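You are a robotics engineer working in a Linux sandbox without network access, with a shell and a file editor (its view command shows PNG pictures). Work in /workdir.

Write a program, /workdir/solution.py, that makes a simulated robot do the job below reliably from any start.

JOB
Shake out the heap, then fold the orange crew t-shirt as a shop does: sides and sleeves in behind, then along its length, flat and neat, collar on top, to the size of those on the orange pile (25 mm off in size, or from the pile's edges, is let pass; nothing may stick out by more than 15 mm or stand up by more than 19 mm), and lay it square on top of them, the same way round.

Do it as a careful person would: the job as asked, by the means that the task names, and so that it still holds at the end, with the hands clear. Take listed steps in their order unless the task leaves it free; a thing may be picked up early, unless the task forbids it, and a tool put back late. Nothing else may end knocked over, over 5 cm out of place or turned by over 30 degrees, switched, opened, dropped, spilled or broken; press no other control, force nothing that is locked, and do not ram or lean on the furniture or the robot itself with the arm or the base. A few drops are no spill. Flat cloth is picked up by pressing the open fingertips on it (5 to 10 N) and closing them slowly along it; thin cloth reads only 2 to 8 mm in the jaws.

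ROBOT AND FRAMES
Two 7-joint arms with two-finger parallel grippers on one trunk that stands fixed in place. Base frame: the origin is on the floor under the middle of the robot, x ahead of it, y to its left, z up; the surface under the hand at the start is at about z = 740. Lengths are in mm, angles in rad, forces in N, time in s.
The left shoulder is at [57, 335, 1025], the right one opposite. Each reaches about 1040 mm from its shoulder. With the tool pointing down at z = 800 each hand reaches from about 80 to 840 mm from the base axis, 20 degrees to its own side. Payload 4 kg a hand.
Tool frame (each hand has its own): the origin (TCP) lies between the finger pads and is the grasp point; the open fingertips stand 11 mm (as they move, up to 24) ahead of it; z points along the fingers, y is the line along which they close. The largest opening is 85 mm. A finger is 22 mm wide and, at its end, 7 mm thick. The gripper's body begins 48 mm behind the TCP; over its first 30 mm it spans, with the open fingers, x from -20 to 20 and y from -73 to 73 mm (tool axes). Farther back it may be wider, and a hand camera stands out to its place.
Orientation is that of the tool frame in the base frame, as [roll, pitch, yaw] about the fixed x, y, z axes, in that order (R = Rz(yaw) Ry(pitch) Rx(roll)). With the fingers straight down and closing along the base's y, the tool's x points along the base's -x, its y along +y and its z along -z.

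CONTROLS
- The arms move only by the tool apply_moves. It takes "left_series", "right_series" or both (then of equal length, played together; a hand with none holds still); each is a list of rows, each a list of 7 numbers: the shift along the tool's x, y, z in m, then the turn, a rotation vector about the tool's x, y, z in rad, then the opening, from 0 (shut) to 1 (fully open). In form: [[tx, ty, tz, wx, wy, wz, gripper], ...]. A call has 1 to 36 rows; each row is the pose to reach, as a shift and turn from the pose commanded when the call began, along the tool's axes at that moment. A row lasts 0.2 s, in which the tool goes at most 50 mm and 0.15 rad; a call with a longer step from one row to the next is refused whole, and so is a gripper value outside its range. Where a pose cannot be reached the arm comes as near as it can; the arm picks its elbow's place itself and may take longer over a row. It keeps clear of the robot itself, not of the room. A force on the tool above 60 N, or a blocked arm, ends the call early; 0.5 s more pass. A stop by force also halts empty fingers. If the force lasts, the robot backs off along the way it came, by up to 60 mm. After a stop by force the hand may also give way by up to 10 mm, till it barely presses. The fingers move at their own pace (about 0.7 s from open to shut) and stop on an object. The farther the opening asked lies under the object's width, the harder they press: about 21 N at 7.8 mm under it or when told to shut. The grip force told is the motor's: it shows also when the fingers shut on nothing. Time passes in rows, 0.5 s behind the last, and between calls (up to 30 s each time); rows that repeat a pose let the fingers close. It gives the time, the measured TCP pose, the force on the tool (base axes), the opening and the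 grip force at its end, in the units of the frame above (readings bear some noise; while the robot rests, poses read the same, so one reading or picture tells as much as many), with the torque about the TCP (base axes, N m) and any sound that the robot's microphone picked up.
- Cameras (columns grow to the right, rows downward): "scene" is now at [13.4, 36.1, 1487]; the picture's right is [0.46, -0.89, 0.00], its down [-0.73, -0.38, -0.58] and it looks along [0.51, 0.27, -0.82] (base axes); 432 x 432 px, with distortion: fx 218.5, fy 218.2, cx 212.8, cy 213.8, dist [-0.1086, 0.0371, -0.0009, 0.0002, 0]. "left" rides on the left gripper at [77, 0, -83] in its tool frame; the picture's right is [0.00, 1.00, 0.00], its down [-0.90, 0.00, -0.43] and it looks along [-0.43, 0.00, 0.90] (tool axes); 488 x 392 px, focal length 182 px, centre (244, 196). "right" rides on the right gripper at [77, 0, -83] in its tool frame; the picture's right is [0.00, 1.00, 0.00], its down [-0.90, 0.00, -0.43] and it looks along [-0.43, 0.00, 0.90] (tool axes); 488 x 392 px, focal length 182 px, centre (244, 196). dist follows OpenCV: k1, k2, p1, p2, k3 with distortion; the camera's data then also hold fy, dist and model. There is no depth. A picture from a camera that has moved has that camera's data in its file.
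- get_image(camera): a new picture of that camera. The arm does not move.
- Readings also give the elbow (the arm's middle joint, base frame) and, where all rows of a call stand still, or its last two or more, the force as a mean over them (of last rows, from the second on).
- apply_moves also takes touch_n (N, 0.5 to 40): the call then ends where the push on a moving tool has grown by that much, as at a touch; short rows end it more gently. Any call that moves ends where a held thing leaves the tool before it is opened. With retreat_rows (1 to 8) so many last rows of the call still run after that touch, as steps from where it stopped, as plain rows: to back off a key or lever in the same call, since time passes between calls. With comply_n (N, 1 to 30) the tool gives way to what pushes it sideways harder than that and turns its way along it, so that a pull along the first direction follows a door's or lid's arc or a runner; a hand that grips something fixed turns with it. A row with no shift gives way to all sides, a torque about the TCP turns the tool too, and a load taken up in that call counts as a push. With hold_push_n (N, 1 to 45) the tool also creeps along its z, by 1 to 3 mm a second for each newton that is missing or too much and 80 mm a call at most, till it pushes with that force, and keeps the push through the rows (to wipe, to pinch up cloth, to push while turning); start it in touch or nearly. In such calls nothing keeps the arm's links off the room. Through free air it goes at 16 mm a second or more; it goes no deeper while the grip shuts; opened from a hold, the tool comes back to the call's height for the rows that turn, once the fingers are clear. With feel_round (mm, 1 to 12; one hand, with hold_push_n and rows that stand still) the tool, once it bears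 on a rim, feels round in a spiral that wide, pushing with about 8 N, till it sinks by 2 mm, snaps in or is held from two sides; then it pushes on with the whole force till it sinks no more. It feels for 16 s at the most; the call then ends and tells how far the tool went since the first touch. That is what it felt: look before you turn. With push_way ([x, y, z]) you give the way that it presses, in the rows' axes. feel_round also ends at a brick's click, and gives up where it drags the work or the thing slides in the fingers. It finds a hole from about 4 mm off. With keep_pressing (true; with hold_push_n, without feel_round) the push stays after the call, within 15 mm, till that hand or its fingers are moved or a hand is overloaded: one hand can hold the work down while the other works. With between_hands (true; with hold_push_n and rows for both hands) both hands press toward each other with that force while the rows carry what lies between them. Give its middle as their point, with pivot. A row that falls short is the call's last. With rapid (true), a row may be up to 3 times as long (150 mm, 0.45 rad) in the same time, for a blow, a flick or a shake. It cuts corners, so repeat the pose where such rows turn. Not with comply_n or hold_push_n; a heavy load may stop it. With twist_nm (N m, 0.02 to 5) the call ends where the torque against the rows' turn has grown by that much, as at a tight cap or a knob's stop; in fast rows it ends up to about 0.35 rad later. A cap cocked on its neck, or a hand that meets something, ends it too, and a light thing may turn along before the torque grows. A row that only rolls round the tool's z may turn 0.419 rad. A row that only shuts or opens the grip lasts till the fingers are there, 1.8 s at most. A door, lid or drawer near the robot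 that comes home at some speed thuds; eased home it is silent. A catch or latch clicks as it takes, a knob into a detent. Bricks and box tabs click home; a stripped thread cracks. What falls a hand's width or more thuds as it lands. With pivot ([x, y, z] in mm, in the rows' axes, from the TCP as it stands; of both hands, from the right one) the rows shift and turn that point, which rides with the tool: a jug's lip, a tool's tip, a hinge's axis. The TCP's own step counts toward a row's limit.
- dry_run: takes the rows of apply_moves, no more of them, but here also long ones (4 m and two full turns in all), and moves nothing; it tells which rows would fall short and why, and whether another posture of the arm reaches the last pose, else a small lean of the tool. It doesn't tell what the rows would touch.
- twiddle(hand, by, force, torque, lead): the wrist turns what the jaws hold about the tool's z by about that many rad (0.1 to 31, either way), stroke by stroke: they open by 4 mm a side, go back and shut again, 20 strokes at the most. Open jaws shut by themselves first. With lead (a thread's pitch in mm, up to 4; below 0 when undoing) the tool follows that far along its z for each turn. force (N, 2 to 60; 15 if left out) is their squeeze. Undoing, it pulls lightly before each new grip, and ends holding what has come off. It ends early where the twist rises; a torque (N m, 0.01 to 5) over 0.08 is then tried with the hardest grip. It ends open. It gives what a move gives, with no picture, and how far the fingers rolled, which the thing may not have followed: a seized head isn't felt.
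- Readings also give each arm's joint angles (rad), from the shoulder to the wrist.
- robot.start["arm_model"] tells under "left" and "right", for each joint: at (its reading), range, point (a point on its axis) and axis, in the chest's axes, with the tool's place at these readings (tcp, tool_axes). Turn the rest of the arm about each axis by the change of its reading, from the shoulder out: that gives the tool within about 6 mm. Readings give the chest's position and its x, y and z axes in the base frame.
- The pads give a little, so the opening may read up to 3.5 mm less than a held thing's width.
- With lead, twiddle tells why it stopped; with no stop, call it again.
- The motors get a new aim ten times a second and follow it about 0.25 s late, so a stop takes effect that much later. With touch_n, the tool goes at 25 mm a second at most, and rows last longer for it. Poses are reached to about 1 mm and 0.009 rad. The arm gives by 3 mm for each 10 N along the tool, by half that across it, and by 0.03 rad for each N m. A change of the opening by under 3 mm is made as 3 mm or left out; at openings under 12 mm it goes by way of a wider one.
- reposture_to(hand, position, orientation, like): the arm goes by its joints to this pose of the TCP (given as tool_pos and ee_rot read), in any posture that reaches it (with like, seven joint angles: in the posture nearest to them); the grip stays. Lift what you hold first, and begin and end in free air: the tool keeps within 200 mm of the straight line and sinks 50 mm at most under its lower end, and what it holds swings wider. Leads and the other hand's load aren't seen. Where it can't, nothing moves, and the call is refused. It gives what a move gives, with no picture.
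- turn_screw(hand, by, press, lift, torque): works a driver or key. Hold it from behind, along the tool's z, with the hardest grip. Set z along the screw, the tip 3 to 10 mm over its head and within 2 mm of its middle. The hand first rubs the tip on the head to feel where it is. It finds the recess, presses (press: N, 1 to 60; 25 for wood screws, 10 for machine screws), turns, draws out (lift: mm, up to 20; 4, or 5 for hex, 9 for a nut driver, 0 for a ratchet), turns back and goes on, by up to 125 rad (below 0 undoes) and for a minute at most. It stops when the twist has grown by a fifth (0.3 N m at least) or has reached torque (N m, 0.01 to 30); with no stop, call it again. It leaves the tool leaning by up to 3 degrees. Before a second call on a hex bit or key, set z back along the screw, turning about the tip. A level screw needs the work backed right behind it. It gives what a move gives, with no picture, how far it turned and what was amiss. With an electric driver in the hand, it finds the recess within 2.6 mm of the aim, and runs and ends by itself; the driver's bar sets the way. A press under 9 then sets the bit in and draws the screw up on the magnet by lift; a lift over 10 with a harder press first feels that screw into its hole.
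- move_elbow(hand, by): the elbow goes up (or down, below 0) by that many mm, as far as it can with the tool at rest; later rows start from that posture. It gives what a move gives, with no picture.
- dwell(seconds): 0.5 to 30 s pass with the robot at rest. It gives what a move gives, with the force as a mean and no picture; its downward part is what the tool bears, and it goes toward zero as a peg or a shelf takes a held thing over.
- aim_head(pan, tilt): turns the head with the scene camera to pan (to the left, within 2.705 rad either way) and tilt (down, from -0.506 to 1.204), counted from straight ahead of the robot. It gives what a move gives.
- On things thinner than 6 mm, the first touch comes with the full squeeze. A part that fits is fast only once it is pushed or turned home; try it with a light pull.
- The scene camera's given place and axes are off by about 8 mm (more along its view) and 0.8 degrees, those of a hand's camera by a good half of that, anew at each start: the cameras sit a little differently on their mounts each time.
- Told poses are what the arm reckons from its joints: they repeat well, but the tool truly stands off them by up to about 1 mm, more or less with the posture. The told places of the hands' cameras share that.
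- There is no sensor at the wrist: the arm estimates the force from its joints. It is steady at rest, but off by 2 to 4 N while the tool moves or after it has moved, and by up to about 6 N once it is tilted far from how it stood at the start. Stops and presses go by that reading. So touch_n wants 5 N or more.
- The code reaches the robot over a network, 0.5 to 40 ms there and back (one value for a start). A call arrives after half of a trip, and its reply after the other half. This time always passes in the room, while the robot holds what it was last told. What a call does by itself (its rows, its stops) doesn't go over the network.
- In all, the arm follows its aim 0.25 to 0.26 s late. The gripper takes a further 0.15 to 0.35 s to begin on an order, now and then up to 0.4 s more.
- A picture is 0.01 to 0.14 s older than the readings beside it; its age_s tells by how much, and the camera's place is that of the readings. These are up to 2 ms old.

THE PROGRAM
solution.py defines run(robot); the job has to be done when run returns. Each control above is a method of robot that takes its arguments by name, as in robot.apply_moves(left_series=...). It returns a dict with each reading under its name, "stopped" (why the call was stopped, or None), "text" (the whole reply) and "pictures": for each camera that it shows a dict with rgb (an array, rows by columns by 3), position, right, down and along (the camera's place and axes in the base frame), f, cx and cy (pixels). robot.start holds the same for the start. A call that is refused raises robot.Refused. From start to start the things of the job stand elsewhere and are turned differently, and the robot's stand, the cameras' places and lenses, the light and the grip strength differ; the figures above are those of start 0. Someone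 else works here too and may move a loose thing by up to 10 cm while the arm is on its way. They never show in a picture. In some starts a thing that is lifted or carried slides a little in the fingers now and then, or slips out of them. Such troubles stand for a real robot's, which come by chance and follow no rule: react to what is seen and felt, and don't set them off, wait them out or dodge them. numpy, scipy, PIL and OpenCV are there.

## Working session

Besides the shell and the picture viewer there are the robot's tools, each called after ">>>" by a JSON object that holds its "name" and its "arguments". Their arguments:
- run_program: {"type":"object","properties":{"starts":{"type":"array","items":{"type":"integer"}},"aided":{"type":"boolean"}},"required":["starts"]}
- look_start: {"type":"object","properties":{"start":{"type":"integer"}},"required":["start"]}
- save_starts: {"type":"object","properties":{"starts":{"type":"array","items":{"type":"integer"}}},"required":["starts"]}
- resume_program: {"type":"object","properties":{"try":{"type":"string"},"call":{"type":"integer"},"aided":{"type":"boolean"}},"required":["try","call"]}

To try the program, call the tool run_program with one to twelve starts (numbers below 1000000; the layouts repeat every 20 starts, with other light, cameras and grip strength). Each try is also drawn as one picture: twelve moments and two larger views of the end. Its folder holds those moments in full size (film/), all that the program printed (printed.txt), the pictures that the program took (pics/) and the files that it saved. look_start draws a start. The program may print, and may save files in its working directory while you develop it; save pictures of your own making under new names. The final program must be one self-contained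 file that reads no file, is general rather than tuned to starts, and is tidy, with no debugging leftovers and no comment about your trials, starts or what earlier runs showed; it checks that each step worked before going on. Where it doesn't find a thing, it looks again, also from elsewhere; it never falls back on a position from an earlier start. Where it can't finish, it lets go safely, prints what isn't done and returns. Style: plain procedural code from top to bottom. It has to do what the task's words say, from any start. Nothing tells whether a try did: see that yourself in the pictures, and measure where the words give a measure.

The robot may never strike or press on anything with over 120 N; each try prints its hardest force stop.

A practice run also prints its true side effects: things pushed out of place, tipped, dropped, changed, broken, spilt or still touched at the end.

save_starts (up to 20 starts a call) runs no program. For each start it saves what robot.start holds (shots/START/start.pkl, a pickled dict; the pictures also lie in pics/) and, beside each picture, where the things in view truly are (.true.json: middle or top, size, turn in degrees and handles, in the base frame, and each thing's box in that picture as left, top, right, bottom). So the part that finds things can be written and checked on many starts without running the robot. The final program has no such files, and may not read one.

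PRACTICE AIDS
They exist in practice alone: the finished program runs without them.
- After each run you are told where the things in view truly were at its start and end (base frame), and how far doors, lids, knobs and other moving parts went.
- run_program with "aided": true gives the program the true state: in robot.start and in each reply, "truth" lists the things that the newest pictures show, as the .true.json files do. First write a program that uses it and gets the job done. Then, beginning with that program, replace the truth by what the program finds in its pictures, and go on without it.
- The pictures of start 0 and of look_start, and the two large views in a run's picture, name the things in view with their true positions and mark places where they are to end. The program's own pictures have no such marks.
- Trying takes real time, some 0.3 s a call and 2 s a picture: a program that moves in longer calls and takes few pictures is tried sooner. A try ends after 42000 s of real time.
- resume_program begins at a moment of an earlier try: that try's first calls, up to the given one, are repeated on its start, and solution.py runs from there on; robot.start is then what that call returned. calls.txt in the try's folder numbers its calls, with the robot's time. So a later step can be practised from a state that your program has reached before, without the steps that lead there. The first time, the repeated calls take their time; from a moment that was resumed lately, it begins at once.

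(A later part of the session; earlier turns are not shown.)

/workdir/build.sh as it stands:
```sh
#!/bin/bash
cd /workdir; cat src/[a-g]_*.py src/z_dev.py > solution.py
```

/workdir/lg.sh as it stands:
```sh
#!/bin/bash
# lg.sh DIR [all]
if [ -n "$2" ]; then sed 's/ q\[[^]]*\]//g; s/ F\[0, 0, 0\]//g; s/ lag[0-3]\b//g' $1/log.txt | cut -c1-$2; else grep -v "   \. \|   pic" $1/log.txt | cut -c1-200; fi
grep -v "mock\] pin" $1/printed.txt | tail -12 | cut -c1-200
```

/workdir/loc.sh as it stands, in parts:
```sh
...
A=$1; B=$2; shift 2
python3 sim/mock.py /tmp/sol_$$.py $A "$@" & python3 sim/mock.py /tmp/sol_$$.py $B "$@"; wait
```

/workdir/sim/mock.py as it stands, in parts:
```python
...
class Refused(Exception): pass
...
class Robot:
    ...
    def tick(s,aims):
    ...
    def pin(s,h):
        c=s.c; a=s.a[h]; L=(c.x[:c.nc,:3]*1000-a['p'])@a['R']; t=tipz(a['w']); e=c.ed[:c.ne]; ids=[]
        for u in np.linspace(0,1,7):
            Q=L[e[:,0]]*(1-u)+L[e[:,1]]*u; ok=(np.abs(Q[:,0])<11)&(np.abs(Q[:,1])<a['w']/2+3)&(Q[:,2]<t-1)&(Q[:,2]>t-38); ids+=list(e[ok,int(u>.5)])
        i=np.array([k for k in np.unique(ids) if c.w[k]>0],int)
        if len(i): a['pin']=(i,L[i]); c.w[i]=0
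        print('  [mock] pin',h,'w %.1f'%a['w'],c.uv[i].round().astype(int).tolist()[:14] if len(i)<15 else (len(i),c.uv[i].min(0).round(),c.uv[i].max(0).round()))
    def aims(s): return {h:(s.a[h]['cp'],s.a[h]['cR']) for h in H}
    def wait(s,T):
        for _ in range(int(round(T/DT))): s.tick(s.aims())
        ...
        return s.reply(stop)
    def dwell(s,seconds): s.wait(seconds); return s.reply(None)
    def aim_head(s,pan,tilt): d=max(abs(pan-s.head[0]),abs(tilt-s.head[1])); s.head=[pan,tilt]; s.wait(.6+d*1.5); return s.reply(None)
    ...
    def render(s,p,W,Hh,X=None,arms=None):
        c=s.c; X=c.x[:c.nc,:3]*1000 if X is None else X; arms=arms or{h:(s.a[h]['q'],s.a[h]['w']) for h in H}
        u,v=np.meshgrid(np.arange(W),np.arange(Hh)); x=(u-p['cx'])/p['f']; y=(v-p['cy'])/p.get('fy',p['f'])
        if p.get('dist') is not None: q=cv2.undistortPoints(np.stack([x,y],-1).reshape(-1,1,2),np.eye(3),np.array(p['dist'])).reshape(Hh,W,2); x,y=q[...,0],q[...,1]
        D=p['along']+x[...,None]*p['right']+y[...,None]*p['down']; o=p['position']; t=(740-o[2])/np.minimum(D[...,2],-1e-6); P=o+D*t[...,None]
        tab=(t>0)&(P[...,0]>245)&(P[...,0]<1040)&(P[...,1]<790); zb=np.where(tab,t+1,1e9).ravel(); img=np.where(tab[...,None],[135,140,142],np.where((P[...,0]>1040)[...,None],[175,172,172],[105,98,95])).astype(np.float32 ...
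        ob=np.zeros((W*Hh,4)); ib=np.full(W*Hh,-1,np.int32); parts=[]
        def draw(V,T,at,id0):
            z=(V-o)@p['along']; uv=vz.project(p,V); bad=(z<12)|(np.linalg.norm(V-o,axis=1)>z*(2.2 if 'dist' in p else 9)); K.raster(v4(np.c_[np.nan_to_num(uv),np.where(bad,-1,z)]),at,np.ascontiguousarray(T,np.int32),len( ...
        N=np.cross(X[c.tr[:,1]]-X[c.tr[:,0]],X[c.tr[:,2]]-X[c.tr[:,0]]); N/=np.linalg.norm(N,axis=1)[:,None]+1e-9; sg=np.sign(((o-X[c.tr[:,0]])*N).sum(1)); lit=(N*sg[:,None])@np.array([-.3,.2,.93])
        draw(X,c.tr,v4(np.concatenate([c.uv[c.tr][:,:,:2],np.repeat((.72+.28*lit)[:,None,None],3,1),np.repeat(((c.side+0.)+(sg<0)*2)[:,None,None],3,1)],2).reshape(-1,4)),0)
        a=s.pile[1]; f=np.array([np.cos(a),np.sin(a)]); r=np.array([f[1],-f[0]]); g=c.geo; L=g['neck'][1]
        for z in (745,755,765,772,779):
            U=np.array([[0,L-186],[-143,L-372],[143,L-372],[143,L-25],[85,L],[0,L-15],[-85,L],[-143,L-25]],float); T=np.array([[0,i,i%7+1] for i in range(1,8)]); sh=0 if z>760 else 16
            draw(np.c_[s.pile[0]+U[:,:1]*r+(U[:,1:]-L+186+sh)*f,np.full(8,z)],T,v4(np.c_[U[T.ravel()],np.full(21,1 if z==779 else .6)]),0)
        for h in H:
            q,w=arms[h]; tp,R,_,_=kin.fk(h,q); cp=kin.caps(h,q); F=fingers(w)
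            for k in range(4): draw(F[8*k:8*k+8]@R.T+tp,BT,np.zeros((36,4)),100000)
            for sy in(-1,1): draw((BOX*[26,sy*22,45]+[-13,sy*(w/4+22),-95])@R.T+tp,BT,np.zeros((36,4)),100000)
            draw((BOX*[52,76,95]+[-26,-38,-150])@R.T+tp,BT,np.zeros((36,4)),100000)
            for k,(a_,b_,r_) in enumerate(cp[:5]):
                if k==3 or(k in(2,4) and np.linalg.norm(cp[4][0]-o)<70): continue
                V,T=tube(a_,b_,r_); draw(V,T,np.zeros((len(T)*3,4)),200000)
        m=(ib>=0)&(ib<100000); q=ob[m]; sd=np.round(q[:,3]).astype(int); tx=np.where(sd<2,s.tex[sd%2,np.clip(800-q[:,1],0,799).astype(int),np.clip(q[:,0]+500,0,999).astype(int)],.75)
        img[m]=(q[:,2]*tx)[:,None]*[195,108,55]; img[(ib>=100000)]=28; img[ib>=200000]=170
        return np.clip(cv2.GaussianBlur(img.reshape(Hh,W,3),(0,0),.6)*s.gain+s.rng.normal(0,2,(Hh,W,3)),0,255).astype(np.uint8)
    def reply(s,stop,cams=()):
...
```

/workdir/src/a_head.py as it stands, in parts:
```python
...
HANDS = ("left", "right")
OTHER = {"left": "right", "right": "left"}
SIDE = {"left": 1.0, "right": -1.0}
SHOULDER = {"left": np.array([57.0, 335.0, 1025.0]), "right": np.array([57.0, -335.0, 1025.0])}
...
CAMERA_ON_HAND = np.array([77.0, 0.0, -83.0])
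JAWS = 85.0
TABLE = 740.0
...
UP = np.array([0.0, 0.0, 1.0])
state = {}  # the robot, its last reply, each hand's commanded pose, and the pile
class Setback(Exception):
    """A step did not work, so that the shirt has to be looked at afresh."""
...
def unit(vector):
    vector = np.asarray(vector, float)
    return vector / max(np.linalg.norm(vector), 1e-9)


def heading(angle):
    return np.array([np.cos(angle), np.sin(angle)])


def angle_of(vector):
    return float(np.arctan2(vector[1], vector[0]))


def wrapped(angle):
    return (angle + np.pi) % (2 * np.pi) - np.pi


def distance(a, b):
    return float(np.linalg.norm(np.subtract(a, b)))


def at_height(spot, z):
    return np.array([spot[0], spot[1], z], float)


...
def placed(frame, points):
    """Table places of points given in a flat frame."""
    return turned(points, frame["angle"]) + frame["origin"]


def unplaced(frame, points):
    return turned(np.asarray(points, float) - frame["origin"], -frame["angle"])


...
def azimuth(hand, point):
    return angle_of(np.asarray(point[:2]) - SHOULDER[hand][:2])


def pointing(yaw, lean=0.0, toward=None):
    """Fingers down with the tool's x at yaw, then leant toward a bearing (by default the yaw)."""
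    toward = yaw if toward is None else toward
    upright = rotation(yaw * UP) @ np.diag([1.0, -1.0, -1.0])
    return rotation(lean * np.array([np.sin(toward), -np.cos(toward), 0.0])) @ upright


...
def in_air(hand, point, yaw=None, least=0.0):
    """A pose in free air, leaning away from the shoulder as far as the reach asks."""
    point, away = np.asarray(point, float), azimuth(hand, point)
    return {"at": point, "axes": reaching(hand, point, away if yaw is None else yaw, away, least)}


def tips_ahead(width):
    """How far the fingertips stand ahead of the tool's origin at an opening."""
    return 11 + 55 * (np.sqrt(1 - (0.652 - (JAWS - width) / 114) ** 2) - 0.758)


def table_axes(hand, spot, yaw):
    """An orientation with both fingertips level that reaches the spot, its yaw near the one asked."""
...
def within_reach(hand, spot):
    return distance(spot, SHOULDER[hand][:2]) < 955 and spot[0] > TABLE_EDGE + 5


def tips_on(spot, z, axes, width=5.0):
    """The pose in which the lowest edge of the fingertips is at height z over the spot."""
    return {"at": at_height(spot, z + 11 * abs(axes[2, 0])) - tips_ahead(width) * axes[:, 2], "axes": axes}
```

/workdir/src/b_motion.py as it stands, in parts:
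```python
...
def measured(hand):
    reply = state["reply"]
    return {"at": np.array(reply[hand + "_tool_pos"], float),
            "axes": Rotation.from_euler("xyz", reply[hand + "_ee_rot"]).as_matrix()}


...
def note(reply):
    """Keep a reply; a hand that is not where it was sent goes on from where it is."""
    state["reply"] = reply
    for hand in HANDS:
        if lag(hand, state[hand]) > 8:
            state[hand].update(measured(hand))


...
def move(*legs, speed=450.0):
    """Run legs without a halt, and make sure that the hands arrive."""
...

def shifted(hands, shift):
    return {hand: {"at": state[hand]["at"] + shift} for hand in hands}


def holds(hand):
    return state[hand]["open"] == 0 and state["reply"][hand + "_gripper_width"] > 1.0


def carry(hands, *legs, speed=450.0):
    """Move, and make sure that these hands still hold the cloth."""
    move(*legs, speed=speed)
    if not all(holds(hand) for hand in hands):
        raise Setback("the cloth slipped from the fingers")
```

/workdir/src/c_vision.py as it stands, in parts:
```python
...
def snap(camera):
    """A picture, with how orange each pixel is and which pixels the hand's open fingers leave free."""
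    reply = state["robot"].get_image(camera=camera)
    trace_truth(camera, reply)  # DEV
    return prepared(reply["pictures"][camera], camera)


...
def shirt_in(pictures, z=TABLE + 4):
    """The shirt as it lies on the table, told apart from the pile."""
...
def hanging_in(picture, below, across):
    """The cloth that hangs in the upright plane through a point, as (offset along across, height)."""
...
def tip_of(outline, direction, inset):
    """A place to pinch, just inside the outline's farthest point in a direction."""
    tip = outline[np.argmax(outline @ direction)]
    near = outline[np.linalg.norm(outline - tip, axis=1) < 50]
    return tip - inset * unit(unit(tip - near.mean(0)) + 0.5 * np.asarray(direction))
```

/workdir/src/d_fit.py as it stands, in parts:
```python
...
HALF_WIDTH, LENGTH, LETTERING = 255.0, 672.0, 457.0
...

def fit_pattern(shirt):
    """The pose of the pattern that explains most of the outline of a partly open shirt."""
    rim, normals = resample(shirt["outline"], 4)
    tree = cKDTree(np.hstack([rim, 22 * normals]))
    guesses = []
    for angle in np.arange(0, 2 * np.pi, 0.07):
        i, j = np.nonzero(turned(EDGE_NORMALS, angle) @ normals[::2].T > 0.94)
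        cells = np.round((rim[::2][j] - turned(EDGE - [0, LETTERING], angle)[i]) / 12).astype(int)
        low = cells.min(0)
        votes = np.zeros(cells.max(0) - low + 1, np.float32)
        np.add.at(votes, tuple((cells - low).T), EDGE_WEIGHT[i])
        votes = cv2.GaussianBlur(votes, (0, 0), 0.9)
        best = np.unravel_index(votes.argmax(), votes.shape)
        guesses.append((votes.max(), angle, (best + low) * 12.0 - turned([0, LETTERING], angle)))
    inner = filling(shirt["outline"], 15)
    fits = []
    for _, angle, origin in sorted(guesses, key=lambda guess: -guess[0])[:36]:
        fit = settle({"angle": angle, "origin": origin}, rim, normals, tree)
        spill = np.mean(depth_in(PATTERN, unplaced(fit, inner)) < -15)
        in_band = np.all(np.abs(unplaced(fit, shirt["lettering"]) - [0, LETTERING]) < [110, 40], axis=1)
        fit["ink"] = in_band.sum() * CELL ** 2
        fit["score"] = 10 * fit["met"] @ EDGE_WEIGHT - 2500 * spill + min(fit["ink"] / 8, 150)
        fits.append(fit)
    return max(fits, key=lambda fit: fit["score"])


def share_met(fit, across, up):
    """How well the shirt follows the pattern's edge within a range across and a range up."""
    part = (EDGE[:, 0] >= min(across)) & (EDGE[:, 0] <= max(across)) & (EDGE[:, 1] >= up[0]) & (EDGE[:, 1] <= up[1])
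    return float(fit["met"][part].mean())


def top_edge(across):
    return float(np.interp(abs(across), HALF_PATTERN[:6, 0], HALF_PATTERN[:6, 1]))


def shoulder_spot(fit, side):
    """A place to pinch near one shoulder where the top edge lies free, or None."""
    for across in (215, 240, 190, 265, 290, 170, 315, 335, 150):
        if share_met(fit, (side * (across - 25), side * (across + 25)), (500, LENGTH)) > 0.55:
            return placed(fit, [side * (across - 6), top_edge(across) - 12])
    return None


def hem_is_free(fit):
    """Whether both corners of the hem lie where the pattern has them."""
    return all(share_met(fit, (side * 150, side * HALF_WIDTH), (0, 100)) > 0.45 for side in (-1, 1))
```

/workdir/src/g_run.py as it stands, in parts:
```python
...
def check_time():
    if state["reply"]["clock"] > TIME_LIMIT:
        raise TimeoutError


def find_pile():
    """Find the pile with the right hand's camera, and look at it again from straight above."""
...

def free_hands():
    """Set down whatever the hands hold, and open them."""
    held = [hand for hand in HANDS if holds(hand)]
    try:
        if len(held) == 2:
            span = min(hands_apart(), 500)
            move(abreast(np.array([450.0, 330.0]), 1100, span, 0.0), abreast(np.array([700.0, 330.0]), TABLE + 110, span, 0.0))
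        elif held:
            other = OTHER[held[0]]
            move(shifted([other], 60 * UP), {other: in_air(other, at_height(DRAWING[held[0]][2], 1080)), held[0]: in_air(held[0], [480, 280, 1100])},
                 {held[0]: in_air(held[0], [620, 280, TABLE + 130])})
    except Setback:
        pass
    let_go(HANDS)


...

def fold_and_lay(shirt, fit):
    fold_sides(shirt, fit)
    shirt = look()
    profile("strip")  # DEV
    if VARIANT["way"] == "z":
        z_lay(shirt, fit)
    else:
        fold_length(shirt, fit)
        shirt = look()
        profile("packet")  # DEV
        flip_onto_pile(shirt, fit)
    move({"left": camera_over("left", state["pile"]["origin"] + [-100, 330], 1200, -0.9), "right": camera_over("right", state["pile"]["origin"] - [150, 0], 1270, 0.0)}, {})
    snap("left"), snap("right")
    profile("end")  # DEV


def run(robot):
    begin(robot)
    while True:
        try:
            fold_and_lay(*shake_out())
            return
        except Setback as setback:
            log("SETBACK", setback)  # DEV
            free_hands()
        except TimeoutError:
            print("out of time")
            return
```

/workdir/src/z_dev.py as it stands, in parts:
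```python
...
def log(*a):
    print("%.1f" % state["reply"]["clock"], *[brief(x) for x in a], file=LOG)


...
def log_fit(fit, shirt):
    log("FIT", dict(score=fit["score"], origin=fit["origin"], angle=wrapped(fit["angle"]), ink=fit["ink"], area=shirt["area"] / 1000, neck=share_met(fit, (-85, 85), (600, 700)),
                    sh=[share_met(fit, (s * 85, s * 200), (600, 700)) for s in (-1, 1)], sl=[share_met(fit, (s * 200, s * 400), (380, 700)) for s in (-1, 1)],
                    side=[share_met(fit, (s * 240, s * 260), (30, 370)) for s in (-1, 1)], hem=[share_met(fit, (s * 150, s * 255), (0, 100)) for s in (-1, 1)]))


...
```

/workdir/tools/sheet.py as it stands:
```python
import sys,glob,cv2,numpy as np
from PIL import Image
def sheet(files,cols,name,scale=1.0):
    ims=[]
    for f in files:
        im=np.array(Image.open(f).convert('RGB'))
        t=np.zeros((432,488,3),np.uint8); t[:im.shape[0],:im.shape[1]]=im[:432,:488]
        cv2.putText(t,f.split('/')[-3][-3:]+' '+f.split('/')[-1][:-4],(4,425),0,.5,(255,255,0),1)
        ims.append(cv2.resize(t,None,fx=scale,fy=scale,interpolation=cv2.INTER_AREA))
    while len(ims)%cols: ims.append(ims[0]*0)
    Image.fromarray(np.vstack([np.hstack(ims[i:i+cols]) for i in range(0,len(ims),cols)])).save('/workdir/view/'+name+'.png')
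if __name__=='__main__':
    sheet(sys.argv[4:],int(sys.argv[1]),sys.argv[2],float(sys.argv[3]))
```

```bash
cd /workdir; for k in 100 102 103 104 105 108 109 110 111; do echo == $k; grep -v truth runs/005_start$k/printed.txt | grep " t=" | sed 's/ F\[[^]]*\]//g; s/\.[0-9],/,/g; s/ w[0-9.]*//g' | awk '{print}' | cut -c1-170 | grep -E "q\[(-1\.[0-9]|[23]\.)|q\[[23]," | head -7; done; grep -n "reposture\|move_elbow" -r runs/*/calls.txt | head
```

```text
== 100
sleeves slack t=78.3 | l [558, 484, 1480.9] q[-1.07, 0.21, -0.57, 0, -0.54, 1.44, 0.6] | r [549, -14, 1464.3] q[0, 0.21, 0.42, 0.68, -0.03, 1, -0.1]
sleeves taut t=79.7 | l [558, 477, 1483.1] q[-1.08, 0.21, -0.58, 0.71, -0.57, 1.44, 0.62] | r [545, -11, 1464.0] q[0, 0.21, 0.41, 0.67, -0.04, 1.31, -0.09]
== 102
diagonal laid t=62.7 | l [483, 581, 869.5] q[-1.12, 0.55, -0, 2.03, -0.34, 0.27, 1.08] | r [403, 271, 1092.3] q[1.35, 0.66, 0.68, 0.96, -0.51, 1, 0.26]
  low t=68.0 | l [483, 581, 869.5] q[-1.12, 0.55, -0, 2.03, -0.34, 0.27, 1.08] | r [359, 435, 885.3] q[1.48, 1.43, 1.26, 0.04, -0.53, 1.44, -1.2]
  pinched t=69.9 | l [483, 581, 869.5] q[-1.12, 0.55, -0, 2.03, -0.34, 0.27, 1.08] | r [359, 435, 886.5] q[1.48, 1.43, 1.26, 0.04, -0.53, 1.44, -1.2]
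sleeves slack t=71.3 | l [483, 581, 869.5] q[-1.12, 0.55, -0.51, 2.03, -0.34, 0.27, 1.08] | r [358, 434, 886.4] q[1.48, 1.43, 1.26, 0.04, -0.53, 1.44, -1.2]
== 103
start t=4.8 | l [480, 399, 1200.1] q[-1.57, 0.36, -1.84, 1.48, 0.46, 1.31, -0.23] | r [479, -200, 1200.2] q[1, -0.02, 0.57, 1.48, 0, 1.26, -0.44]
== 104
laid from sleeves t=89.8 | l [407, 552, 1378.6] q[-1.11, 0, -0.75, 0.49, 0.02, 2.05, 0.43] | r [358, 45, 1394.9] q[1.31, 0.41, 0.94, 0.27, -0.33, 2.05, -0.29]
== 105
== 108
hang turned t=30.5 | l [500, 200, 1689.6] q[-1.41, 0.52, -2.32, 1.23, 0.61, 0.31, -0.12] | r [449, -249, 1149.4] q[1.66, -1.43, 1.08, 2, 0.56, 0.51, 0.57]
before corner t=33.2 | l [500, 199, 1689.5] q[-1.41, 0.52, -2.32, 1.23, 0.61, 0.31, -0.12] | r [380, 18, 1482.7] q[1.52, -0.39, 0.48, 1.55, 0.24, 0.52, -0.05]
corner t=41.1 | l [500, 199, 1689.5] q[-1.41, 0.52, -2.32, 1.23, 0.61, 0.31, -0.12] | r [462, 140, 1461.2] q[2.31, -0.08, 1.47, 1.38, -0.35, 0.39, 0.43]
hem taut t=46.8 | l [559, 396, 1540.7] q[-1.28, 0.31, -1.69, 0.67, 0.37, 1.32, 0.1] | r [559, 2, 1537.5] q[1.52, 0.33, 1.54, 0.72, -0.52, 1.12, 0.03]
hem hold t=53.7 | l [560, 392, 1539.8] q[-1.25, 0.33, -1.74, 0.67, 0.45, 1.33, 0.05] | r [561, 8, 1541.0] q[1, 0.31, 1.41, 0, -0.39, 1.09, -0.04]
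laid from hem t=62.6 | l [569, 509, 1219.3] q[-1.02, 0.43, -1.18, 1, 0.54, 1.43, -0.34] | r [533, -18, 1143.6] q[1.26, 0.38, 1.04, 1.34, -0.48, 1.18, 0.35]
== 109
start t=5.0 | l [479, 400, 1200.3] q[-1.59, 0.36, -1.85, 1.48, 0.45, 1.31, -0.22] | r [479, -199, 1200.1] q[0.95, -0.02, 0.52, 1.48, 0, 1.26, -0.45]
before corner t=34.5 | l [504, 197, 1687.6] q[-0.59, 0.81, -2.29, 0.52, 0.17, 1.14, 0.62] | r [569, -11, 1353.6] q[2.79, -1.14, 1.08, 0.84, 0.36, 1.33, 0.85]
corner t=41.5 | l [504, 197, 1687.6] q[-0.59, 0.81, -2.29, 0.52, 0.17, 1.14, 0.62] | r [537, 134, 1330.5] q[2.98, -1.14, 1.18, 0.96, 0.42, 1.05, 0.8]
hem taut t=48.6 | l [563, 410, 1539.2] q[-1.25, 0.38, -1, 0.66, 0.52, 1.33, 0.06] | r [556, -17, 1512.6] q[2.95, -0.34, 1.54, 0.79, 1, 1.29, -0.5]
hem hold t=55.2 | l [560, 408, 1540.3] q[-1.23, 0.35, -1.75, 0.64, 0, 1.35, 0.07] | r [560, -14, 1524.0] q[3.06, -0.36, 1.56, 0.74, 1.21, 1.33, -0.52]
laid from hem t=59.9 | l [618, 440, 1558.4] q[-0.51, 0.46, -1.36, 0.05, 0.79, 1.59, 0.24] | r [585, -2, 1509.1] q[3.06, -0, 1.58, 0, 1.24, 1.25, -0.57]
== 110
before corner t=26.3 | l [500, 195, 1686.9] q[-0.19, 0.42, 0.44, 0.59, -2.26, 1.66, 0.9] | r [561, -13, 1349.3] q[2.76, -1.15, 1.06, 0.89, 0.36, 1.31, 0.83]
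corner t=31.2 | l [500, 195, 1686.8] q[-0.19, 0.42, 0.44, 0.59, -2.26, 1.66, 0.9] | r [532, 133, 1326.1] q[2.97, -1.14, 1.18, 1, 0.43, 1.02, 0.78]
hem taut t=37.4 | l [561, 401, 1538.3] q[0.55, 0.14, 1.45, 0.73, -1.01, 1, 0.58] | r [556, -8, 1508.6] q[3, -0.35, 1.56, 0.78, 1.11, 1, -0.51]
hem hold t=53.3 | l [559, 398, 1540.0] q[0.55, 0, 1.31, 0.73, -0.86, 1.45, 0.53] | r [559, -3, 1521.3] q[3.08, -0.33, 1.66, 0.76, 1.13, 1.27, -0.53]
laid from hem t=58.8 | l [615, 429, 1555.6] q[-0.29, 0.38, 1.06, 0.17, -1.43, 1.64, 0.33] | r [579, 7, 1507.4] q[3.07, -0.39, 1.58, 0.82, 1.24, 1.24, -0.58]
== 111
start t=5.0 | l [479, 399, 1200.4] q[-1.56, 0.39, -1.87, 1.49, 0.49, 1.32, -0.26] | r [479, -200, 1200.1] q[1.02, -0.02, 0.59, 1.48, 0, 1.26, -0.45]
before corner t=31.4 | l [499, 199, 1689.5] q[-0.58, 0.83, -2, 0.54, 0, 1.13, 0.58] | r [516, -33, 1320.2] q[2.57, -1.24, 0.95, 1.33, 0, 1.03, 0.63]
corner t=35.5 | l [499, 199, 1689.5] q[-0.58, 0.83, -2, 0.54, 0, 1.13, 0.58] | r [501, 118, 1297.8] q[2.81, -1.18, 1.13, 1.36, 0.58, 0.76, 0.57]
hem taut t=41.0 | l [558, 400, 1540.9] q[-1.24, 0.39, -1.88, 0.67, 0, 1.35, 0.01] | r [555, -4, 1507.3] q[3.02, -0.35, 1, 0.78, 1, 1, -0.51]
hem hold t=47.5 | l [560, 396, 1539.9] q[-1.23, 0.37, -1.84, 0.67, 0.59, 1.35, 0.01] | r [558, -3, 1518.9] q[3.06, -0.33, 1.66, 0.78, 1.12, 1.27, -0.54]
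laid from hem t=51.7 | l [637, 438, 1442.7] q[-0.84, 0, -1.52, 0.56, 0.71, 1.47, 0.07] | r [621, 29, 1397.9] q[3.07, -0, 1.66, 0.99, 1.26, 1.18, -0.71]
```

```bash
cd /workdir; python3 - <<'EOF'
import re
def sub(f,a,b,n=1):
    s=open(f).read(); assert a in s,(f,a[:50]); open(f,'w').write(s.replace(a,b,n))
# mock: reposture, lenient pinch, real-size pile silhouette
sub('sim/mock.py',"""        i=np.array([k for k in np.unique(ids) if c.w[k]>0],int)
""","""        if not ids:
            for u in np.linspace(0,1,7):
                Q=L[e[:,0]]*(1-u)+L[e[:,1]]*u; ok=(np.abs(Q[:,0])<9)&(np.abs(Q[:,1])<5)&(Q[:,2]<t+8)&(Q[:,2]>t-38); ids+=list(e[ok,int(u>.5)])
            print('  [mock] lenient')
        i=np.array([k for k in np.unique(ids) if c.w[k]>0],int)
""")
sub('sim/mock.py',"""    def dwell(s""","""    def reposture_to(s,hand,position,orientation,like=None):
        a=s.a[hand]; R=Rot.from_euler('xyz',orientation).as_matrix(); q=kin.ik(hand,np.array(like,float),np.array(position,float),R,60); q0=a['q'].copy(); n=int((.5+np.abs(q-q0).max()/1.5)/DT)
        if np.linalg.norm(kin.fk(hand,q)[0]-position)>3: raise Refused('no posture')
        for k in range(1,n+1):
            a['q']=q0+(q-q0)*(1-np.cos(np.pi*k/n))/2; a['p'],a['R'],_,_=kin.fk(hand,a['q']); a['cp'],a['cR']=a['p'].copy(),a['R'].copy(); a['f']=[(a['p'].copy(),a['R'].copy())]*2; s.tick(s.aims())
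        s.wait(.5); return s.reply(None)
    def dwell(s""")
sub('sim/mock.py',"U[:,:1]*r+(U[:,1:]-L+186+sh)*f","U[:,:1]*r*.95+((U[:,1:]-L+186+sh)*.925-9)*f")
sub('src/b_motion.py',"""def shifted(hands""","""def repose(hand, pose):
    \"\"\"Take the arm to a pose by its joints, with the elbow up and the wrist untwisted.\"\"\"
    easy = [-SIDE[hand] * azimuth(hand, pose["at"]), 0.3, 0.0, 1.3, 0.0, 1.1, 0.0]
    try:
        note(state["robot"].reposture_to(hand=hand, position=pose["at"].tolist(), like=easy,
                                         orientation=Rotation.from_matrix(pose["axes"]).as_euler("xyz").tolist()))
    except state["robot"].Refused as refusal:  # DEV
        log("REFUSED", refusal)  # DEV
    except state["robot"].Refused:
        pass
    state[hand].update(measured(hand))
    log("repose", hand, state["reply"][hand + "_joint angles"], state[hand]["at"])  # DEV


def untwist(hand):
    \"\"\"Bring back an arm that has wound itself toward the end of a joint's range.\"\"\"
    joints = state["reply"][hand + "_joint angles"]
    if abs(joints[2]) > 1.3 or abs(joints[4]) > 1.7:
        repose(hand, state[hand])


def shifted(hands""")
sub('src/d_fit.py','''def fit_pattern(shirt):
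    """The pose of the pattern that explains most of the outline of a partly open shirt."""''','''def fit_pattern(shirt, ends=None):
    """The pose of the pattern that explains most of the outline of a partly open shirt.

    Where it was laid down by two far ends, a pose with a sleeve and the opposite corner there is favoured.
    """''')
sub('src/d_fit.py','''        fits.append(fit)
''','''        if ends is not None:
            diagonals = [placed(fit, [(side * 350, 490), (-side * 240, 15)])[::order] for side in (-1, 1) for order in (-1, 1)]
            fit["score"] += 300 * any(np.linalg.norm(diagonal - ends, axis=1).max() < 190 for diagonal in diagonals)
        fits.append(fit)
''')
s=open('src/d_fit.py').read(); a=s.index('def shoulder_spot'); b=s.index('def hem_is_free')
open('src/d_fit.py','w').write(s[:a]+'''def shoulder_spot(shirt, fit, side):
    """A place to pinch near one shoulder: where the top edge lies free, or else at the outline nearby."""
    for across in (215, 240, 190, 265, 290, 170, 315, 335, 150):
        if share_met(fit, (side * (across - 25), side * (across + 25)), (500, LENGTH)) > 0.55:
            return placed(fit, [side * (across - 8), top_edge(across) - 16])
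    local = unplaced(fit, shirt["outline"])
    nearest = local[np.argmin(np.linalg.norm(local - [side * 225, top_edge(225)], axis=1))]
    return placed(fit, nearest - [side * 9, 17]) if distance(nearest, [side * 225, top_edge(225)]) < 80 else None


'''+s[b:])
EOF
cat > src/e_steps.py <<'EOF'


# ---------------------------------------------------------------- handling cloth

LAYER = 2.0


def camera_over(hand, spot, z, yaw=None, lean=0.42):
    """The pose, with open jaws, that puts the hand's camera at a height over a spot."""
    axes = pointing(azimuth(hand, spot) if yaw is None else yaw, lean)
    return {"at": at_height(spot, z) - axes @ CAMERA_ON_HAND, "axes": axes, "open": JAWS}


def watching():
    return {"left": camera_over("left", (400, 380), 1400, 0.0, 0.36), "right": camera_over("right", (380, -20), 1330, 1.0)}


def look():
    """Take the empty hands up, and find the shirt with both their cameras."""
    move(watching(), {}, speed=650.0)
    shirt = shirt_in([snap(hand) for hand in HANDS])
    for hand in HANDS:
        untwist(hand)
    return shirt


def press_and_shut(spots, axes, width, layers):
    """Set the open fingertips on the cloth, close them along it and lift a little."""
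    level = TABLE + LAYER * layers - 2.5
    above = {hand: {**tips_on(spots[hand], level + 70, axes[hand], width), "open": width} for hand in spots}
    move(above, {}, {**{hand: tips_on(spots[hand], level, axes[hand], width) for hand in spots}, "speed": 200.0}, speed=650.0)
    pressing = {}
    for hand in spots:
        excess = state["reply"][hand + "_wrist_force"][2] - 8.0
        z = max(level + np.clip(excess / 3.3, -3.0, 10.0), TABLE + 1.0)
        pressing[hand] = {**tips_on(spots[hand], z - 1.0, axes[hand], width / 2), "open": 0.6 * width}
    lifted = {hand: {"at": pressing[hand]["at"] + 25 * UP} for hand in spots}
    move(pressing, {hand: {"open": 0.0} for hand in spots}, {}, lifted)


def pinch(spots, yaws, inward, width=46.0, layers=2):
    """Pinch the cloth at a spot for each hand; a hand that misses tries again farther in."""
    axes = {hand: table_axes(hand, spots[hand], yaws[hand]) for hand in spots}
    for deeper in (0, 16):
        empty = {hand: spots[hand] + deeper * unit(inward - spots[hand]) for hand in spots if not holds(hand)}
        if empty:
            log("pinch", empty, width + deeper)  # DEV
            press_and_shut(empty, axes, width + deeper, layers)
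    if not all(holds(hand) for hand in spots):
        let_go(list(spots))
        raise Setback("the fingers closed on nothing")


def let_go(hands, away=(0.0, 0.0)):
    """Open the jaws where they are, and take them up clear of the cloth."""
    move({hand: {"open": 40.0} for hand in hands}, {}, shifted(hands, at_height(away, 25)), shifted(hands, at_height(away, 110)))


def shake(hands, times):
    carry(hands, *[shifted(hands, -110 * UP), shifted(hands, 0 * UP)] * times, {"rows": 2}, speed=600.0)


def abreast(middle, z, span, bearing, yaw=0.0):
    """Both hands in the air, span apart, across a bearing; yaw is counted from the bearing."""
    return {hand: in_air(hand, at_height(middle + SIDE[hand] * span / 2 * heading(bearing + np.pi / 2), z), bearing + yaw)
            for hand in HANDS}


def fingertips(hand):
    return state[hand]["at"] + tips_ahead(5) * state[hand]["axes"][:, 2]


def hands_apart():
    return distance(fingertips("left"), fingertips("right"))


# ---------------------------------------------------------------- shaking out

HANGING_HEIGHT = 1545.0
# For each hand: where it lets the shirt hang, the way it then draws it, and where the other hand waits.
DRAWING = {"left": ((590, 100), 1.6, (480, -260)), "right": ((440, 270), -0.6, (520, 640))}


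def take_lowest_point(hand):
    """Hang and shake the shirt from one hand, trail it onto the table, and pinch its end with the other.

    Gives the length of cloth between the hands.
    """
    other = OTHER[hand]
    spot, bearing, aside = DRAWING[hand]
    spot, way = np.array(spot, float), heading(bearing)
    legs = [shifted([hand], 80 * UP), {hand: in_air(hand, at_height(spot, 1150)), other: in_air(other, at_height(aside, 1080))}]
    if holds(other):
        legs += [{other: {"open": JAWS}}]
    carry([hand], *legs, {hand: in_air(hand, at_height(spot, HANGING_HEIGHT))}, speed=600.0)
    for arm in HANDS:
        untwist(arm)
    shake([hand], 2)
    picture = snap("scene")
    across = heading(angle_of(spot - picture["position"][:2]) + np.pi / 2)
    length = np.clip(HANGING_HEIGHT - hanging_in(picture, state[hand]["at"], across)["outline"][:, 1].min(), 380, 800)
    log("hang", hand, length)  # DEV
    trail = [{hand: in_air(hand, at_height(spot + gone * way, TABLE + length - sunk))} for gone, sunk in ((50, 5), (220, 60), (490, 140))]
    trail[-1][other] = camera_over(other, spot + 170 * way - 110 * heading(azimuth(other, spot)), 1100)
    carry([hand], *trail, {}, speed=400.0)
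    tip = tip_of(shirt_in([snap(other)])["outline"], -way, 18)
    if not within_reach(other, tip) or distance(tip, state[hand]["at"][:2]) < 100:
        raise Setback("the end of the shirt is out of reach")
    pinch({other: tip}, {other: bearing}, tip + 100 * way, width=50.0)
    return length


def lay_down(start, bearing, travel, depth, span, yaw=0.0):
    """Lower the hanging shirt till it touches, draw it out flat along a bearing, and let go; gives the places."""
    start, way = np.array(start, float), heading(bearing)
    slide = max(travel - depth, 0)
    course = [(0, depth + 25), (0, depth + 25), (15, depth - 5), (110, depth - 35),
              (slide + 0.5 * depth, 0.56 * depth), (travel - 110, 125), (travel, 40)]
    carry(HANDS, *[abreast(start + gone * way, TABLE + height, span, bearing, yaw) for gone, height in course], {})
    ends = np.array([fingertips(hand)[:2] for hand in HANDS])
    let_go(HANDS, 20 * way)
    return ends


def raise_between(span, yaw=0.0, z=1440.0):
    """Lift the shirt between both hands, shake it, and give its picture as it hangs."""
    middle = np.array([560.0, 300.0])
    carry(HANDS, shifted(HANDS, 70 * UP), abreast(middle, 1130, min(span, hands_apart() + 100), 0.0, yaw), abreast(middle, z, span, 0.0, yaw), speed=550.0)
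    shake(HANDS, 2)
    return hanging_in(snap("scene"), at_height(middle, z), np.array([0.0, 1.0]))


def lay_from_far_ends(hand):
    """From a hold at any point, find far ends of the shirt by hanging it, and lay it out between two of them."""
    for _ in range(3):
        length = take_lowest_point(hand)
        hand = OTHER[hand]
        if length > 690:
            break
    span = min(length - 70, 680)
    depth = 1440 - raise_between(span)["outline"][:, 1].min()
    log("depth", depth)  # DEV
    pile = state["pile"]
    beside = max(placed(pile, pile["size"] / 2 * [side, 1])[1] for side in (-1, 1))
    return lay_down((290, np.clip(beside + 410, 330, 400)), 0.0, min(depth + 110, 560), np.clip(depth, 300, 680), span)


def take_anywhere(shirt, bearing=None):
    """Pinch the outline where it lies toward a bearing, or else where it sticks out farthest; gives the hand."""
    rim = np.array([point for point in shirt["outline"] if any(within_reach(hand, point) for hand in HANDS)])
    if not len(rim):
        raise Setback("the shirt is out of reach")
    rays = rim - shirt["middle"]
    lengths = np.linalg.norm(rays, axis=1)
    best = np.argmax(lengths if bearing is None else rays @ heading(bearing) / lengths)
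    near = rim[np.linalg.norm(rim - rim[best], axis=1) < 60]
    spot = tip_of(near, unit(rays[best]), 20)
    hand = "right" if distance(spot, SHOULDER["right"][:2]) < 880 else "left"
    other = OTHER[hand]
    move({other: in_air(other, at_height(DRAWING[hand][2], 1150)), hand: in_air(hand, at_height(spot, 1000))}, speed=650.0)
    pinch({hand: spot}, {hand: angle_of(rays[best])}, shirt["middle"], width=50.0, layers=3)
    return hand


def turn_about(span):
    """Lay the shirt down sideways and take it again with the hands changed over."""
    middle = np.array([520.0, 0.0])
    span = min(span, 440)
    def apart(y, z, sense):
        return {hand: in_air(hand, at_height(middle + [sense * SIDE[hand] * span / 2, y], z)) for hand in HANDS}
    carry(HANDS, abreast(middle + [0, 230], 1360, span, np.pi / 4), apart(270, 1350, -1), apart(280, 1050, -1), apart(150, 880, -1), apart(40, TABLE + 40, -1), {})
    spots = {OTHER[hand]: fingertips(hand)[:2] + [0, 6] for hand in HANDS}
    let_go(HANDS)
    move({"left": in_air("left", [450, 330, 1000]), "right": in_air("right", [450, -230, 1000])}, speed=650.0)
    pinch(spots, {hand: azimuth(hand, spots[hand]) for hand in HANDS}, middle + [0, 200], width=56.0)
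    carry(HANDS, apart(100, 900, 1), abreast(middle + [0, 220], 1050, span, -np.pi / 4))


def shared_out(spots):
    """Two places to pinch, by the hand that takes each; None unless both hands reach theirs."""
    if any(spot is None for spot in spots):
        return None
    shares = dict(zip(HANDS, sorted(spots, key=lambda spot: -(spot @ heading(1.5)))))
    return shares if all(within_reach(hand, shares[hand]) for hand in HANDS) else None


def lay_from_shoulders(fit, spots):
    """Hold the shirt by its shoulders with its front to the robot, and lay it face up with the hem near."""
    span = distance(*spots.values()) - 35
    pinch(spots, {hand: fit["angle"] + np.pi / 2 for hand in HANDS}, placed(fit, [0, 300]))
    hanging = raise_between(span)
    ink = np.sum(np.all(np.abs(hanging["lettering"] - [0, 1290]) < [130, 90], axis=1)) * 16
    front_to_robot = unplaced(fit, spots["left"])[0] < 0 if fit["ink"] > 500 else ink > 500
    log("front to robot", front_to_robot, ink)  # DEV
    if not front_to_robot:
        turn_about(span)
        span = min(span, 440)
        raise_between(span)
    depth = np.mean([unplaced(fit, spot)[1] for spot in spots.values()]) + 15
    lay_down((262, 290), 0.0, 640, depth, span)


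def lay_from_hem(fit, corners):
    """Hold the shirt by the corners of its hem, and lay it face down with the collar near."""
    pinch(corners, {hand: fit["angle"] for hand in HANDS}, placed(fit, [0, 250]), width=40.0)
    span = distance(*corners.values()) - 2
    raise_between(span, np.pi / 2, 1480.0)
    lay_down((240, 357), -0.17, LENGTH - 30, LENGTH - 5, span, np.pi / 2)


def lies_ready(fit):
    """Whether the shirt lies flat and face down, with its collar to the robot."""
    return (fit["ink"] < 500 and abs(wrapped(fit["angle"] - np.pi / 2)) < 0.45 and share_met(fit, (-150, 150), (600, LENGTH)) > 0.45
            and all(share_met(fit, (side * 240, side * 260), (30, 370)) > 0.4 for side in (-1, 1)) and hem_is_free(fit))


def shake_out():
    """Open the shirt out until it lies ready for folding; gives its outline and the pattern's place."""
    ends = None
    while True:
        check_time()
        held = [hand for hand in HANDS if holds(hand)]
        if held:
            ends = lay_from_far_ends(held[0])
        shirt = look()
        fit = fit_pattern(shirt, ends)
        log_fit(fit, shirt)  # DEV
        ends, sure = None, fit["score"] > 840
        if sure and lies_ready(fit):
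            return shirt, fit
        corners = shared_out(list(placed(fit, [(side * (HALF_WIDTH - 14), 24) for side in (-1, 1)])))
        shoulders = shared_out([shoulder_spot(shirt, fit, side) for side in (-1, 1)])
        if sure and corners and hem_is_free(fit) and fit["ink"] > 500 and abs(wrapped(fit["angle"] + np.pi / 2)) < 0.6:
            lay_from_hem(fit, corners)
        elif sure and shoulders:
            lay_from_shoulders(fit, shoulders)
        else:
            state["tries"] += 1
            take_anywhere(shirt, None if shirt["area"] < 100000 else np.pi + 0.9 * (-1) ** state["tries"])
EOF
python3 - <<'EOF'
def sub(f,a,b,n=1):
    s=open(f).read(); assert a in s,(f,a[:50]); open(f,'w').write(s.replace(a,b,n))
s=open('/workdir/src/g_run.py').read(); a=s.index('def free_hands'); b=s.index('def fold_and_lay')
open('/workdir/src/g_run.py','w').write(s[:a]+'''def free_hands(keep_one=False):
    """Set down what the hands hold, and open them. A single hand that holds the shirt up may keep it."""
    held = [hand for hand in HANDS if holds(hand) and state[hand]["at"][2] > TABLE + 120]
    if keep_one and len(held) == 1:
        return let_go([OTHER[held[0]]])
    try:
        if len(held) == 2:
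            span = min(hands_apart(), 500)
            move(abreast(np.array([450.0, 330.0]), 1100, span, 0.0), abreast(np.array([700.0, 330.0]), TABLE + 110, span, 0.0))
        elif held:
            hand, other = held[0], OTHER[held[0]]
            move(shifted([other], 60 * UP), {other: in_air(other, at_height(DRAWING[hand][2], 1080)), hand: in_air(hand, [480, 280, 1300])},
                 {hand: in_air(hand, [620, 280, TABLE + 130])})
    except Setback:
        pass
    let_go(HANDS)


def begin(robot):
    state.update(robot=robot, reply=robot.start, tries=0)
    for hand in HANDS:
        state[hand] = {**measured(hand), "open": JAWS}
    repose("right", camera_over("right", (480, -230), 1270, 0.0))
    repose("left", watching()["left"])
    note(robot.aim_head(pan=0.3, tilt=0.6))
    find_pile()


'''+s[b:])
s=open('/workdir/src/g_run.py').read(); a=s.index('def run(')
open('/workdir/src/g_run.py','w').write(s[:a]+'''def run(robot):
    begin(robot)
    setbacks = 0
    while True:
        try:
            if setbacks:
                free_hands(keep_one=setbacks % 2 == 1)
            fold_and_lay(*shake_out())
            return
        except Setback as setback:
            log("SETBACK", setback)  # DEV
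            setbacks += 1
            if setbacks > 12:
                return
        except TimeoutError:
            print("out of time")
            return
''')
EOF
./build.sh; python3 tools/sheet.py 2 f108 1.4 runs/005_start108/pics/038_left.png runs/005_start108/pics/039_right.png; grep -A1 "laid from hem" runs/005_start108/printed.txt | tail -1; (TL=120 ./loc.sh 0 1 aided=1 > /tmp/loc.out 2>&1 &)
```

```text
   truth {'centre': [573.0, 389.0, 751.0], 'top_z': 794.0, 'own_corners': [[264.0, 536.0, 742.0], [276.0, 166.0, 742.0], [761.0, 131.0, 741.0], [720.0, 532.0, 741.0]], 'lies_open': 0.63, 'neck': [749.0, 428.0, 742.0]}
```

View /workdir/view/f108.png

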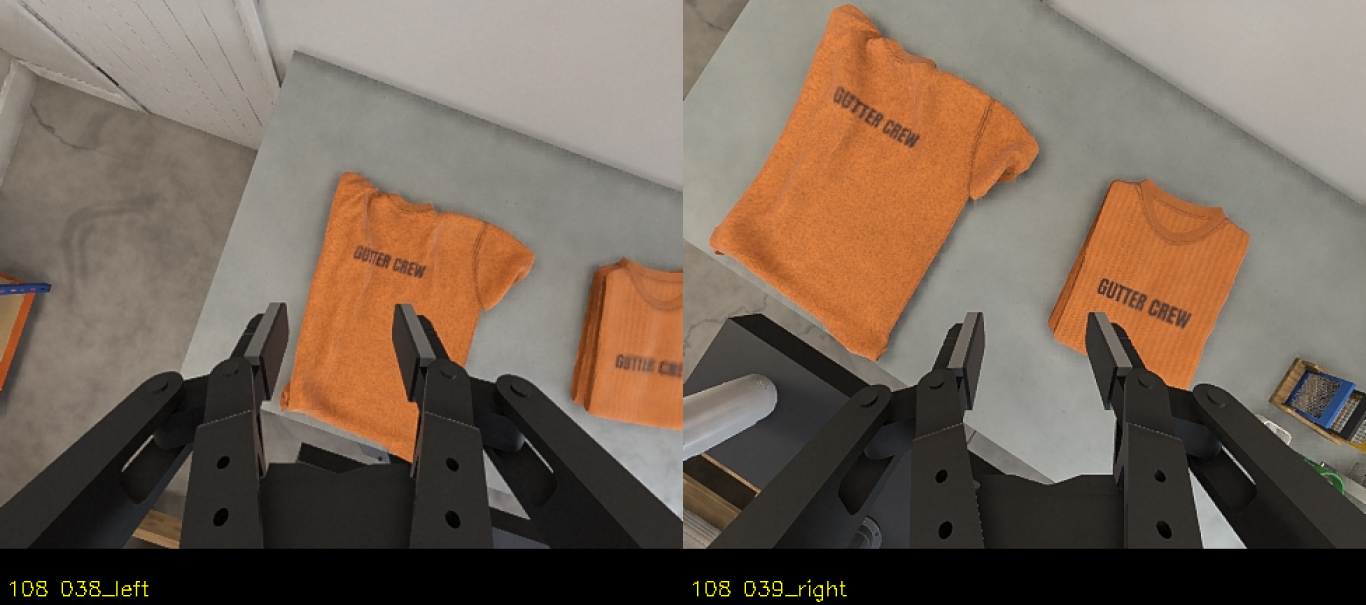

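```bash
cd /workdir; sleep 200; while pgrep -f sim/mock.py >/dev/null; do sleep 5; done; cat /tmp/loc.out; ./lg.sh local/m_0; ./lg.sh local/m_1;  grep "mock\] pin" local/m_0/printed.txt | cut -c1-120; echo; grep "mock\] pin" local/m_1/printed.txt | cut -c1-120; python3 tools/looks.py lk 4 local/m_0 local/m_1
```

```text
2.8 repose right [0.38,-0.09,0.01,1.66,0.16,1.19,-0.40] [444,-230,1163]
5.7 repose left [-0.23,-0.20,0.02,1.28,-0.09,1.71,0.23] [357,380,1295]
7.7 pile {origin=[587,-196] angle=-0.03 size=[364,281] top=779}
9.2 FIT {score=350 origin=[541,805] angle=2.93 ink=0.00 area=62 neck=0.73 sh=[0.40,0.28] sl=[0.00,0.00] side=[0.00,0.00] hem=[0.00,0.00]}
10.3 pinch {right=[312,197]} 50
17.5 hang right 653
20.6 pinch {left=[721,167]} 50
28.7 hang left 725
31.6 pinch {right=[642,334]} 50
38.8 depth 428
46.0 FIT {score=783 origin=[938,29] angle=0.49 ink=0.00 area=192 neck=0.59 sh=[0.51,0.79] sl=[0.06,0.02] side=[0.36,0.00] hem=[0.00,0.00]}
47.1 pinch {right=[586,159]} 50
53.9 hang right 641
57.0 pinch {left=[663,171]} 50
65.1 hang left 769
67.8 pinch {right=[575,442]} 50
75.0 depth 416
84.4 repose right [0.61,-0.04,-0.02,1.42,-0.15,1.37,0.37] [360,-51,1223]
84.4 FIT {score=882 origin=[653,649] angle=-2.53 ink=0.00 area=205 neck=0.00 sh=[0.00,0.20] sl=[0.00,0.47] side=[0.00,0.62] hem=[0.12,0.81]}
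85.7 pinch {left=[577,574]} 50
93.5 hang left 721
96.4 pinch {right=[579,433]} 50
99.6 pinch {right=[578,449]} 66
106.5 depth 376
113.8 FIT {score=788 origin=[976,623] angle=2.23 ink=0.00 area=181 neck=0.08 sh=[0.80,0.00] sl=[0.58,0.00] side=[0.00,0.30] hem=[0.00,0.00]}
114.9 pinch {right=[476,164]} 50
121.7 hang right 753
124.4 pinch {left=[716,96]} 50
131.8 depth 436
139.0 FIT {score=1494 origin=[1032,609] angle=2.32 ink=0.00 area=230 neck=0.81 sh=[0.97,0.93] sl=[0.22,0.88] side=[0.00,0.29] hem=[0.00,0.05]}
139.0 pinch {left=[451,351] right=[734,48]} 46
146.2 front to robot False 0
153.1 pinch {right=[331,46] left=[718,51]} 56
158.3 pinch {left=[705,61]} 72
162.7 SETBACK the fingers closed on nothing
  [mock] lenient
  [mock] lenient
  [mock] lenient
  [mock] lenient
  [mock] lenient
  [mock] lenient
  [mock] lenient
  [mock] lenient
out of time
END t=165 active=141 real=243 maxF=43 {'arms': (51, 163.6), 'mast': (116, 14.0), 'table': (37, 33.8), 'wall': (168, 137.0), 'self': (153, 2.8)}
2.8 repose right [0.38,-0.09,0.01,1.66,0.16,1.19,-0.40] [444,-230,1163]
5.6 repose left [-0.23,-0.20,0.02,1.28,-0.09,1.71,0.23] [357,380,1295]
7.7 pile {origin=[664,-253] angle=0.23 size=[363,281] top=779}
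9.2 FIT {score=429 origin=[732,708] angle=2.41 ink=0.00 area=67 neck=0.33 sh=[0.92,0.00] sl=[0.33,0.00] side=[0.01,0.00] hem=[0.00,0.00]}
10.5 pinch {right=[648,272]} 50
17.5 hang right 785
20.1 pinch {left=[757,174]} 50
27.5 depth 408
34.8 FIT {score=726 origin=[609,87] angle=-0.54 ink=0.00 area=198 neck=0.00 sh=[0.18,0.00] sl=[0.73,0.00] side=[0.90,0.00] hem=[0.66,0.02]}
35.9 pinch {right=[467,194]} 50
42.7 hang right 689
45.6 pinch {left=[742,123]} 50
53.7 hang left 645
56.8 pinch {right=[610,292]} 50
64.4 hang right 701
67.3 pinch {left=[705,213]} 50
74.5 depth 456
81.8 FIT {score=1206 origin=[1021,43] angle=0.70 ink=0.00 area=201 neck=0.27 sh=[0.33,0.81] sl=[0.94,0.29] side=[0.10,0.00] hem=[0.00,0.00]}
81.8 pinch {left=[792,635] right=[476,368]} 46
90.0 front to robot False 0
96.9 pinch {right=[330,46] left=[718,51]} 56
100.3 pinch {right=[343,56]} 72
116.8 FIT {score=640 origin=[313,232] angle=-1.43 ink=0.00 area=247 neck=0.70 sh=[0.53,0.70] sl=[0.06,0.09] side=[0.69,0.00] hem=[0.01,0.00]}
118.1 pinch {left=[476,505]} 50
  [mock] lenient
  [mock] lenient
  [mock] lenient
  [mock] lenient
  [mock] lenient
  [mock] lenient
out of time
END t=122 active=99 real=166 maxF=28 {'arms': (60, 103.8), 'mast': (34, 14.2), 'table': (15, 113.6), 'wall': (101, 114.8), 'self': (171, 93.2)}
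  [mock] pin right w 3.0 [[-120, 655, 0], [-142, 646, 0], [-156, 582, 1], [-168, 603, 1], [-144, 603, 1], [-120, 603, 1]
  [mock] pin left w 3.0 [[134, 0, -1]]
  [mock] pin right w 3.0 [[-65, 630, 1], [-72, 650, 1], [-84, 624, 1]]
  [mock] pin right w 3.0 [[210, 620, 0], [-325, 435, 1], [-325, 435, -1]]
  [mock] pin left w 3.0 [[255, 24, 0], [204, 42, -1], [228, 42, -1], [240, 62, -1]]
  [mock] pin right w 3.0 [[-165, 637, 0], [-188, 629, 0], [-156, 624, 1], [-156, 624, -1]]
  [mock] pin left w 3.0 [[-72, 21, 1], [-134, 0, -1], [-120, 21, -1]]
  [mock] pin right w 3.0 []
  [mock] pin right w 2.7 [[29, 652, -1], [0, 650, -1], [-29, 652, -1]]
  [mock] pin right w 3.0 [[346, 515, 0], [324, 499, 1], [324, 499, -1]]
  [mock] pin left w 3.0 [[-231, 0, 1], [-206, 0, 1], [-182, 0, 1], [-216, 21, 1], [-192, 21, 1]]
  [mock] pin left w 2.1 [[-204, 582, 1], [-192, 603, 1], [-192, 603, -1]]
  [mock] pin right w 2.1 [[229, 605, 0], [228, 582, -1]]
  [mock] pin right w 8.0 (54, array([-268.,  395.,   -1.]), array([240., 629.,   1.]))
  [mock] pin left w 2.0 []
  [mock] pin left w 2.2 []

  [mock] pin right w 3.0 [[-231, 0, -1], [-206, 0, -1], [-216, 21, -1]]
  [mock] pin left w 3.0 [[120, 655, 0], [98, 663, 0], [108, 624, 1], [96, 644, 1]]
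  [mock] pin right w 3.0 [[134, 0, 1], [182, 0, -1], [168, 21, -1], [192, 21, -1], [216, 21, -1]]
  [mock] pin left w 3.0 [[-98, 663, 0], [-346, 515, 0], [-365, 500, 0], [-352, 478, 1], [-352, 478, -1]]
  [mock] pin right w 3.0 [[255, 0, 0], [182, 0, 1], [206, 0, 1], [231, 0, 1], [192, 21, 1], [216, 21, 1], [240, 21, 1]]
  [mock] pin left w 3.0 [[-346, 515, 0], [-365, 500, 0], [-352, 478, 1], [-324, 499, 1], [-352, 478, -1]]
  [mock] pin left w 2.1 [[-264, 561, -1]]
  [mock] pin right w 2.1 [[204, 582, -1], [192, 603, -1]]
  [mock] pin left w 2.0 [[180, 540, -1], [168, 561, -1], [192, 561, -1], [180, 582, -1], [204, 582, -1], [192, 603, -1]]
  [mock] pin right w 2.0 []
  [mock] pin right w 2.2 [[-288, 560, 0], [-264, 520, -1], [-276, 540, -1], [-252, 540, -1], [-240, 561, -1]]
  [mock] pin left w 3.0 [[255, 98, 0], [216, 104, 1], [240, 104, -1]]
```

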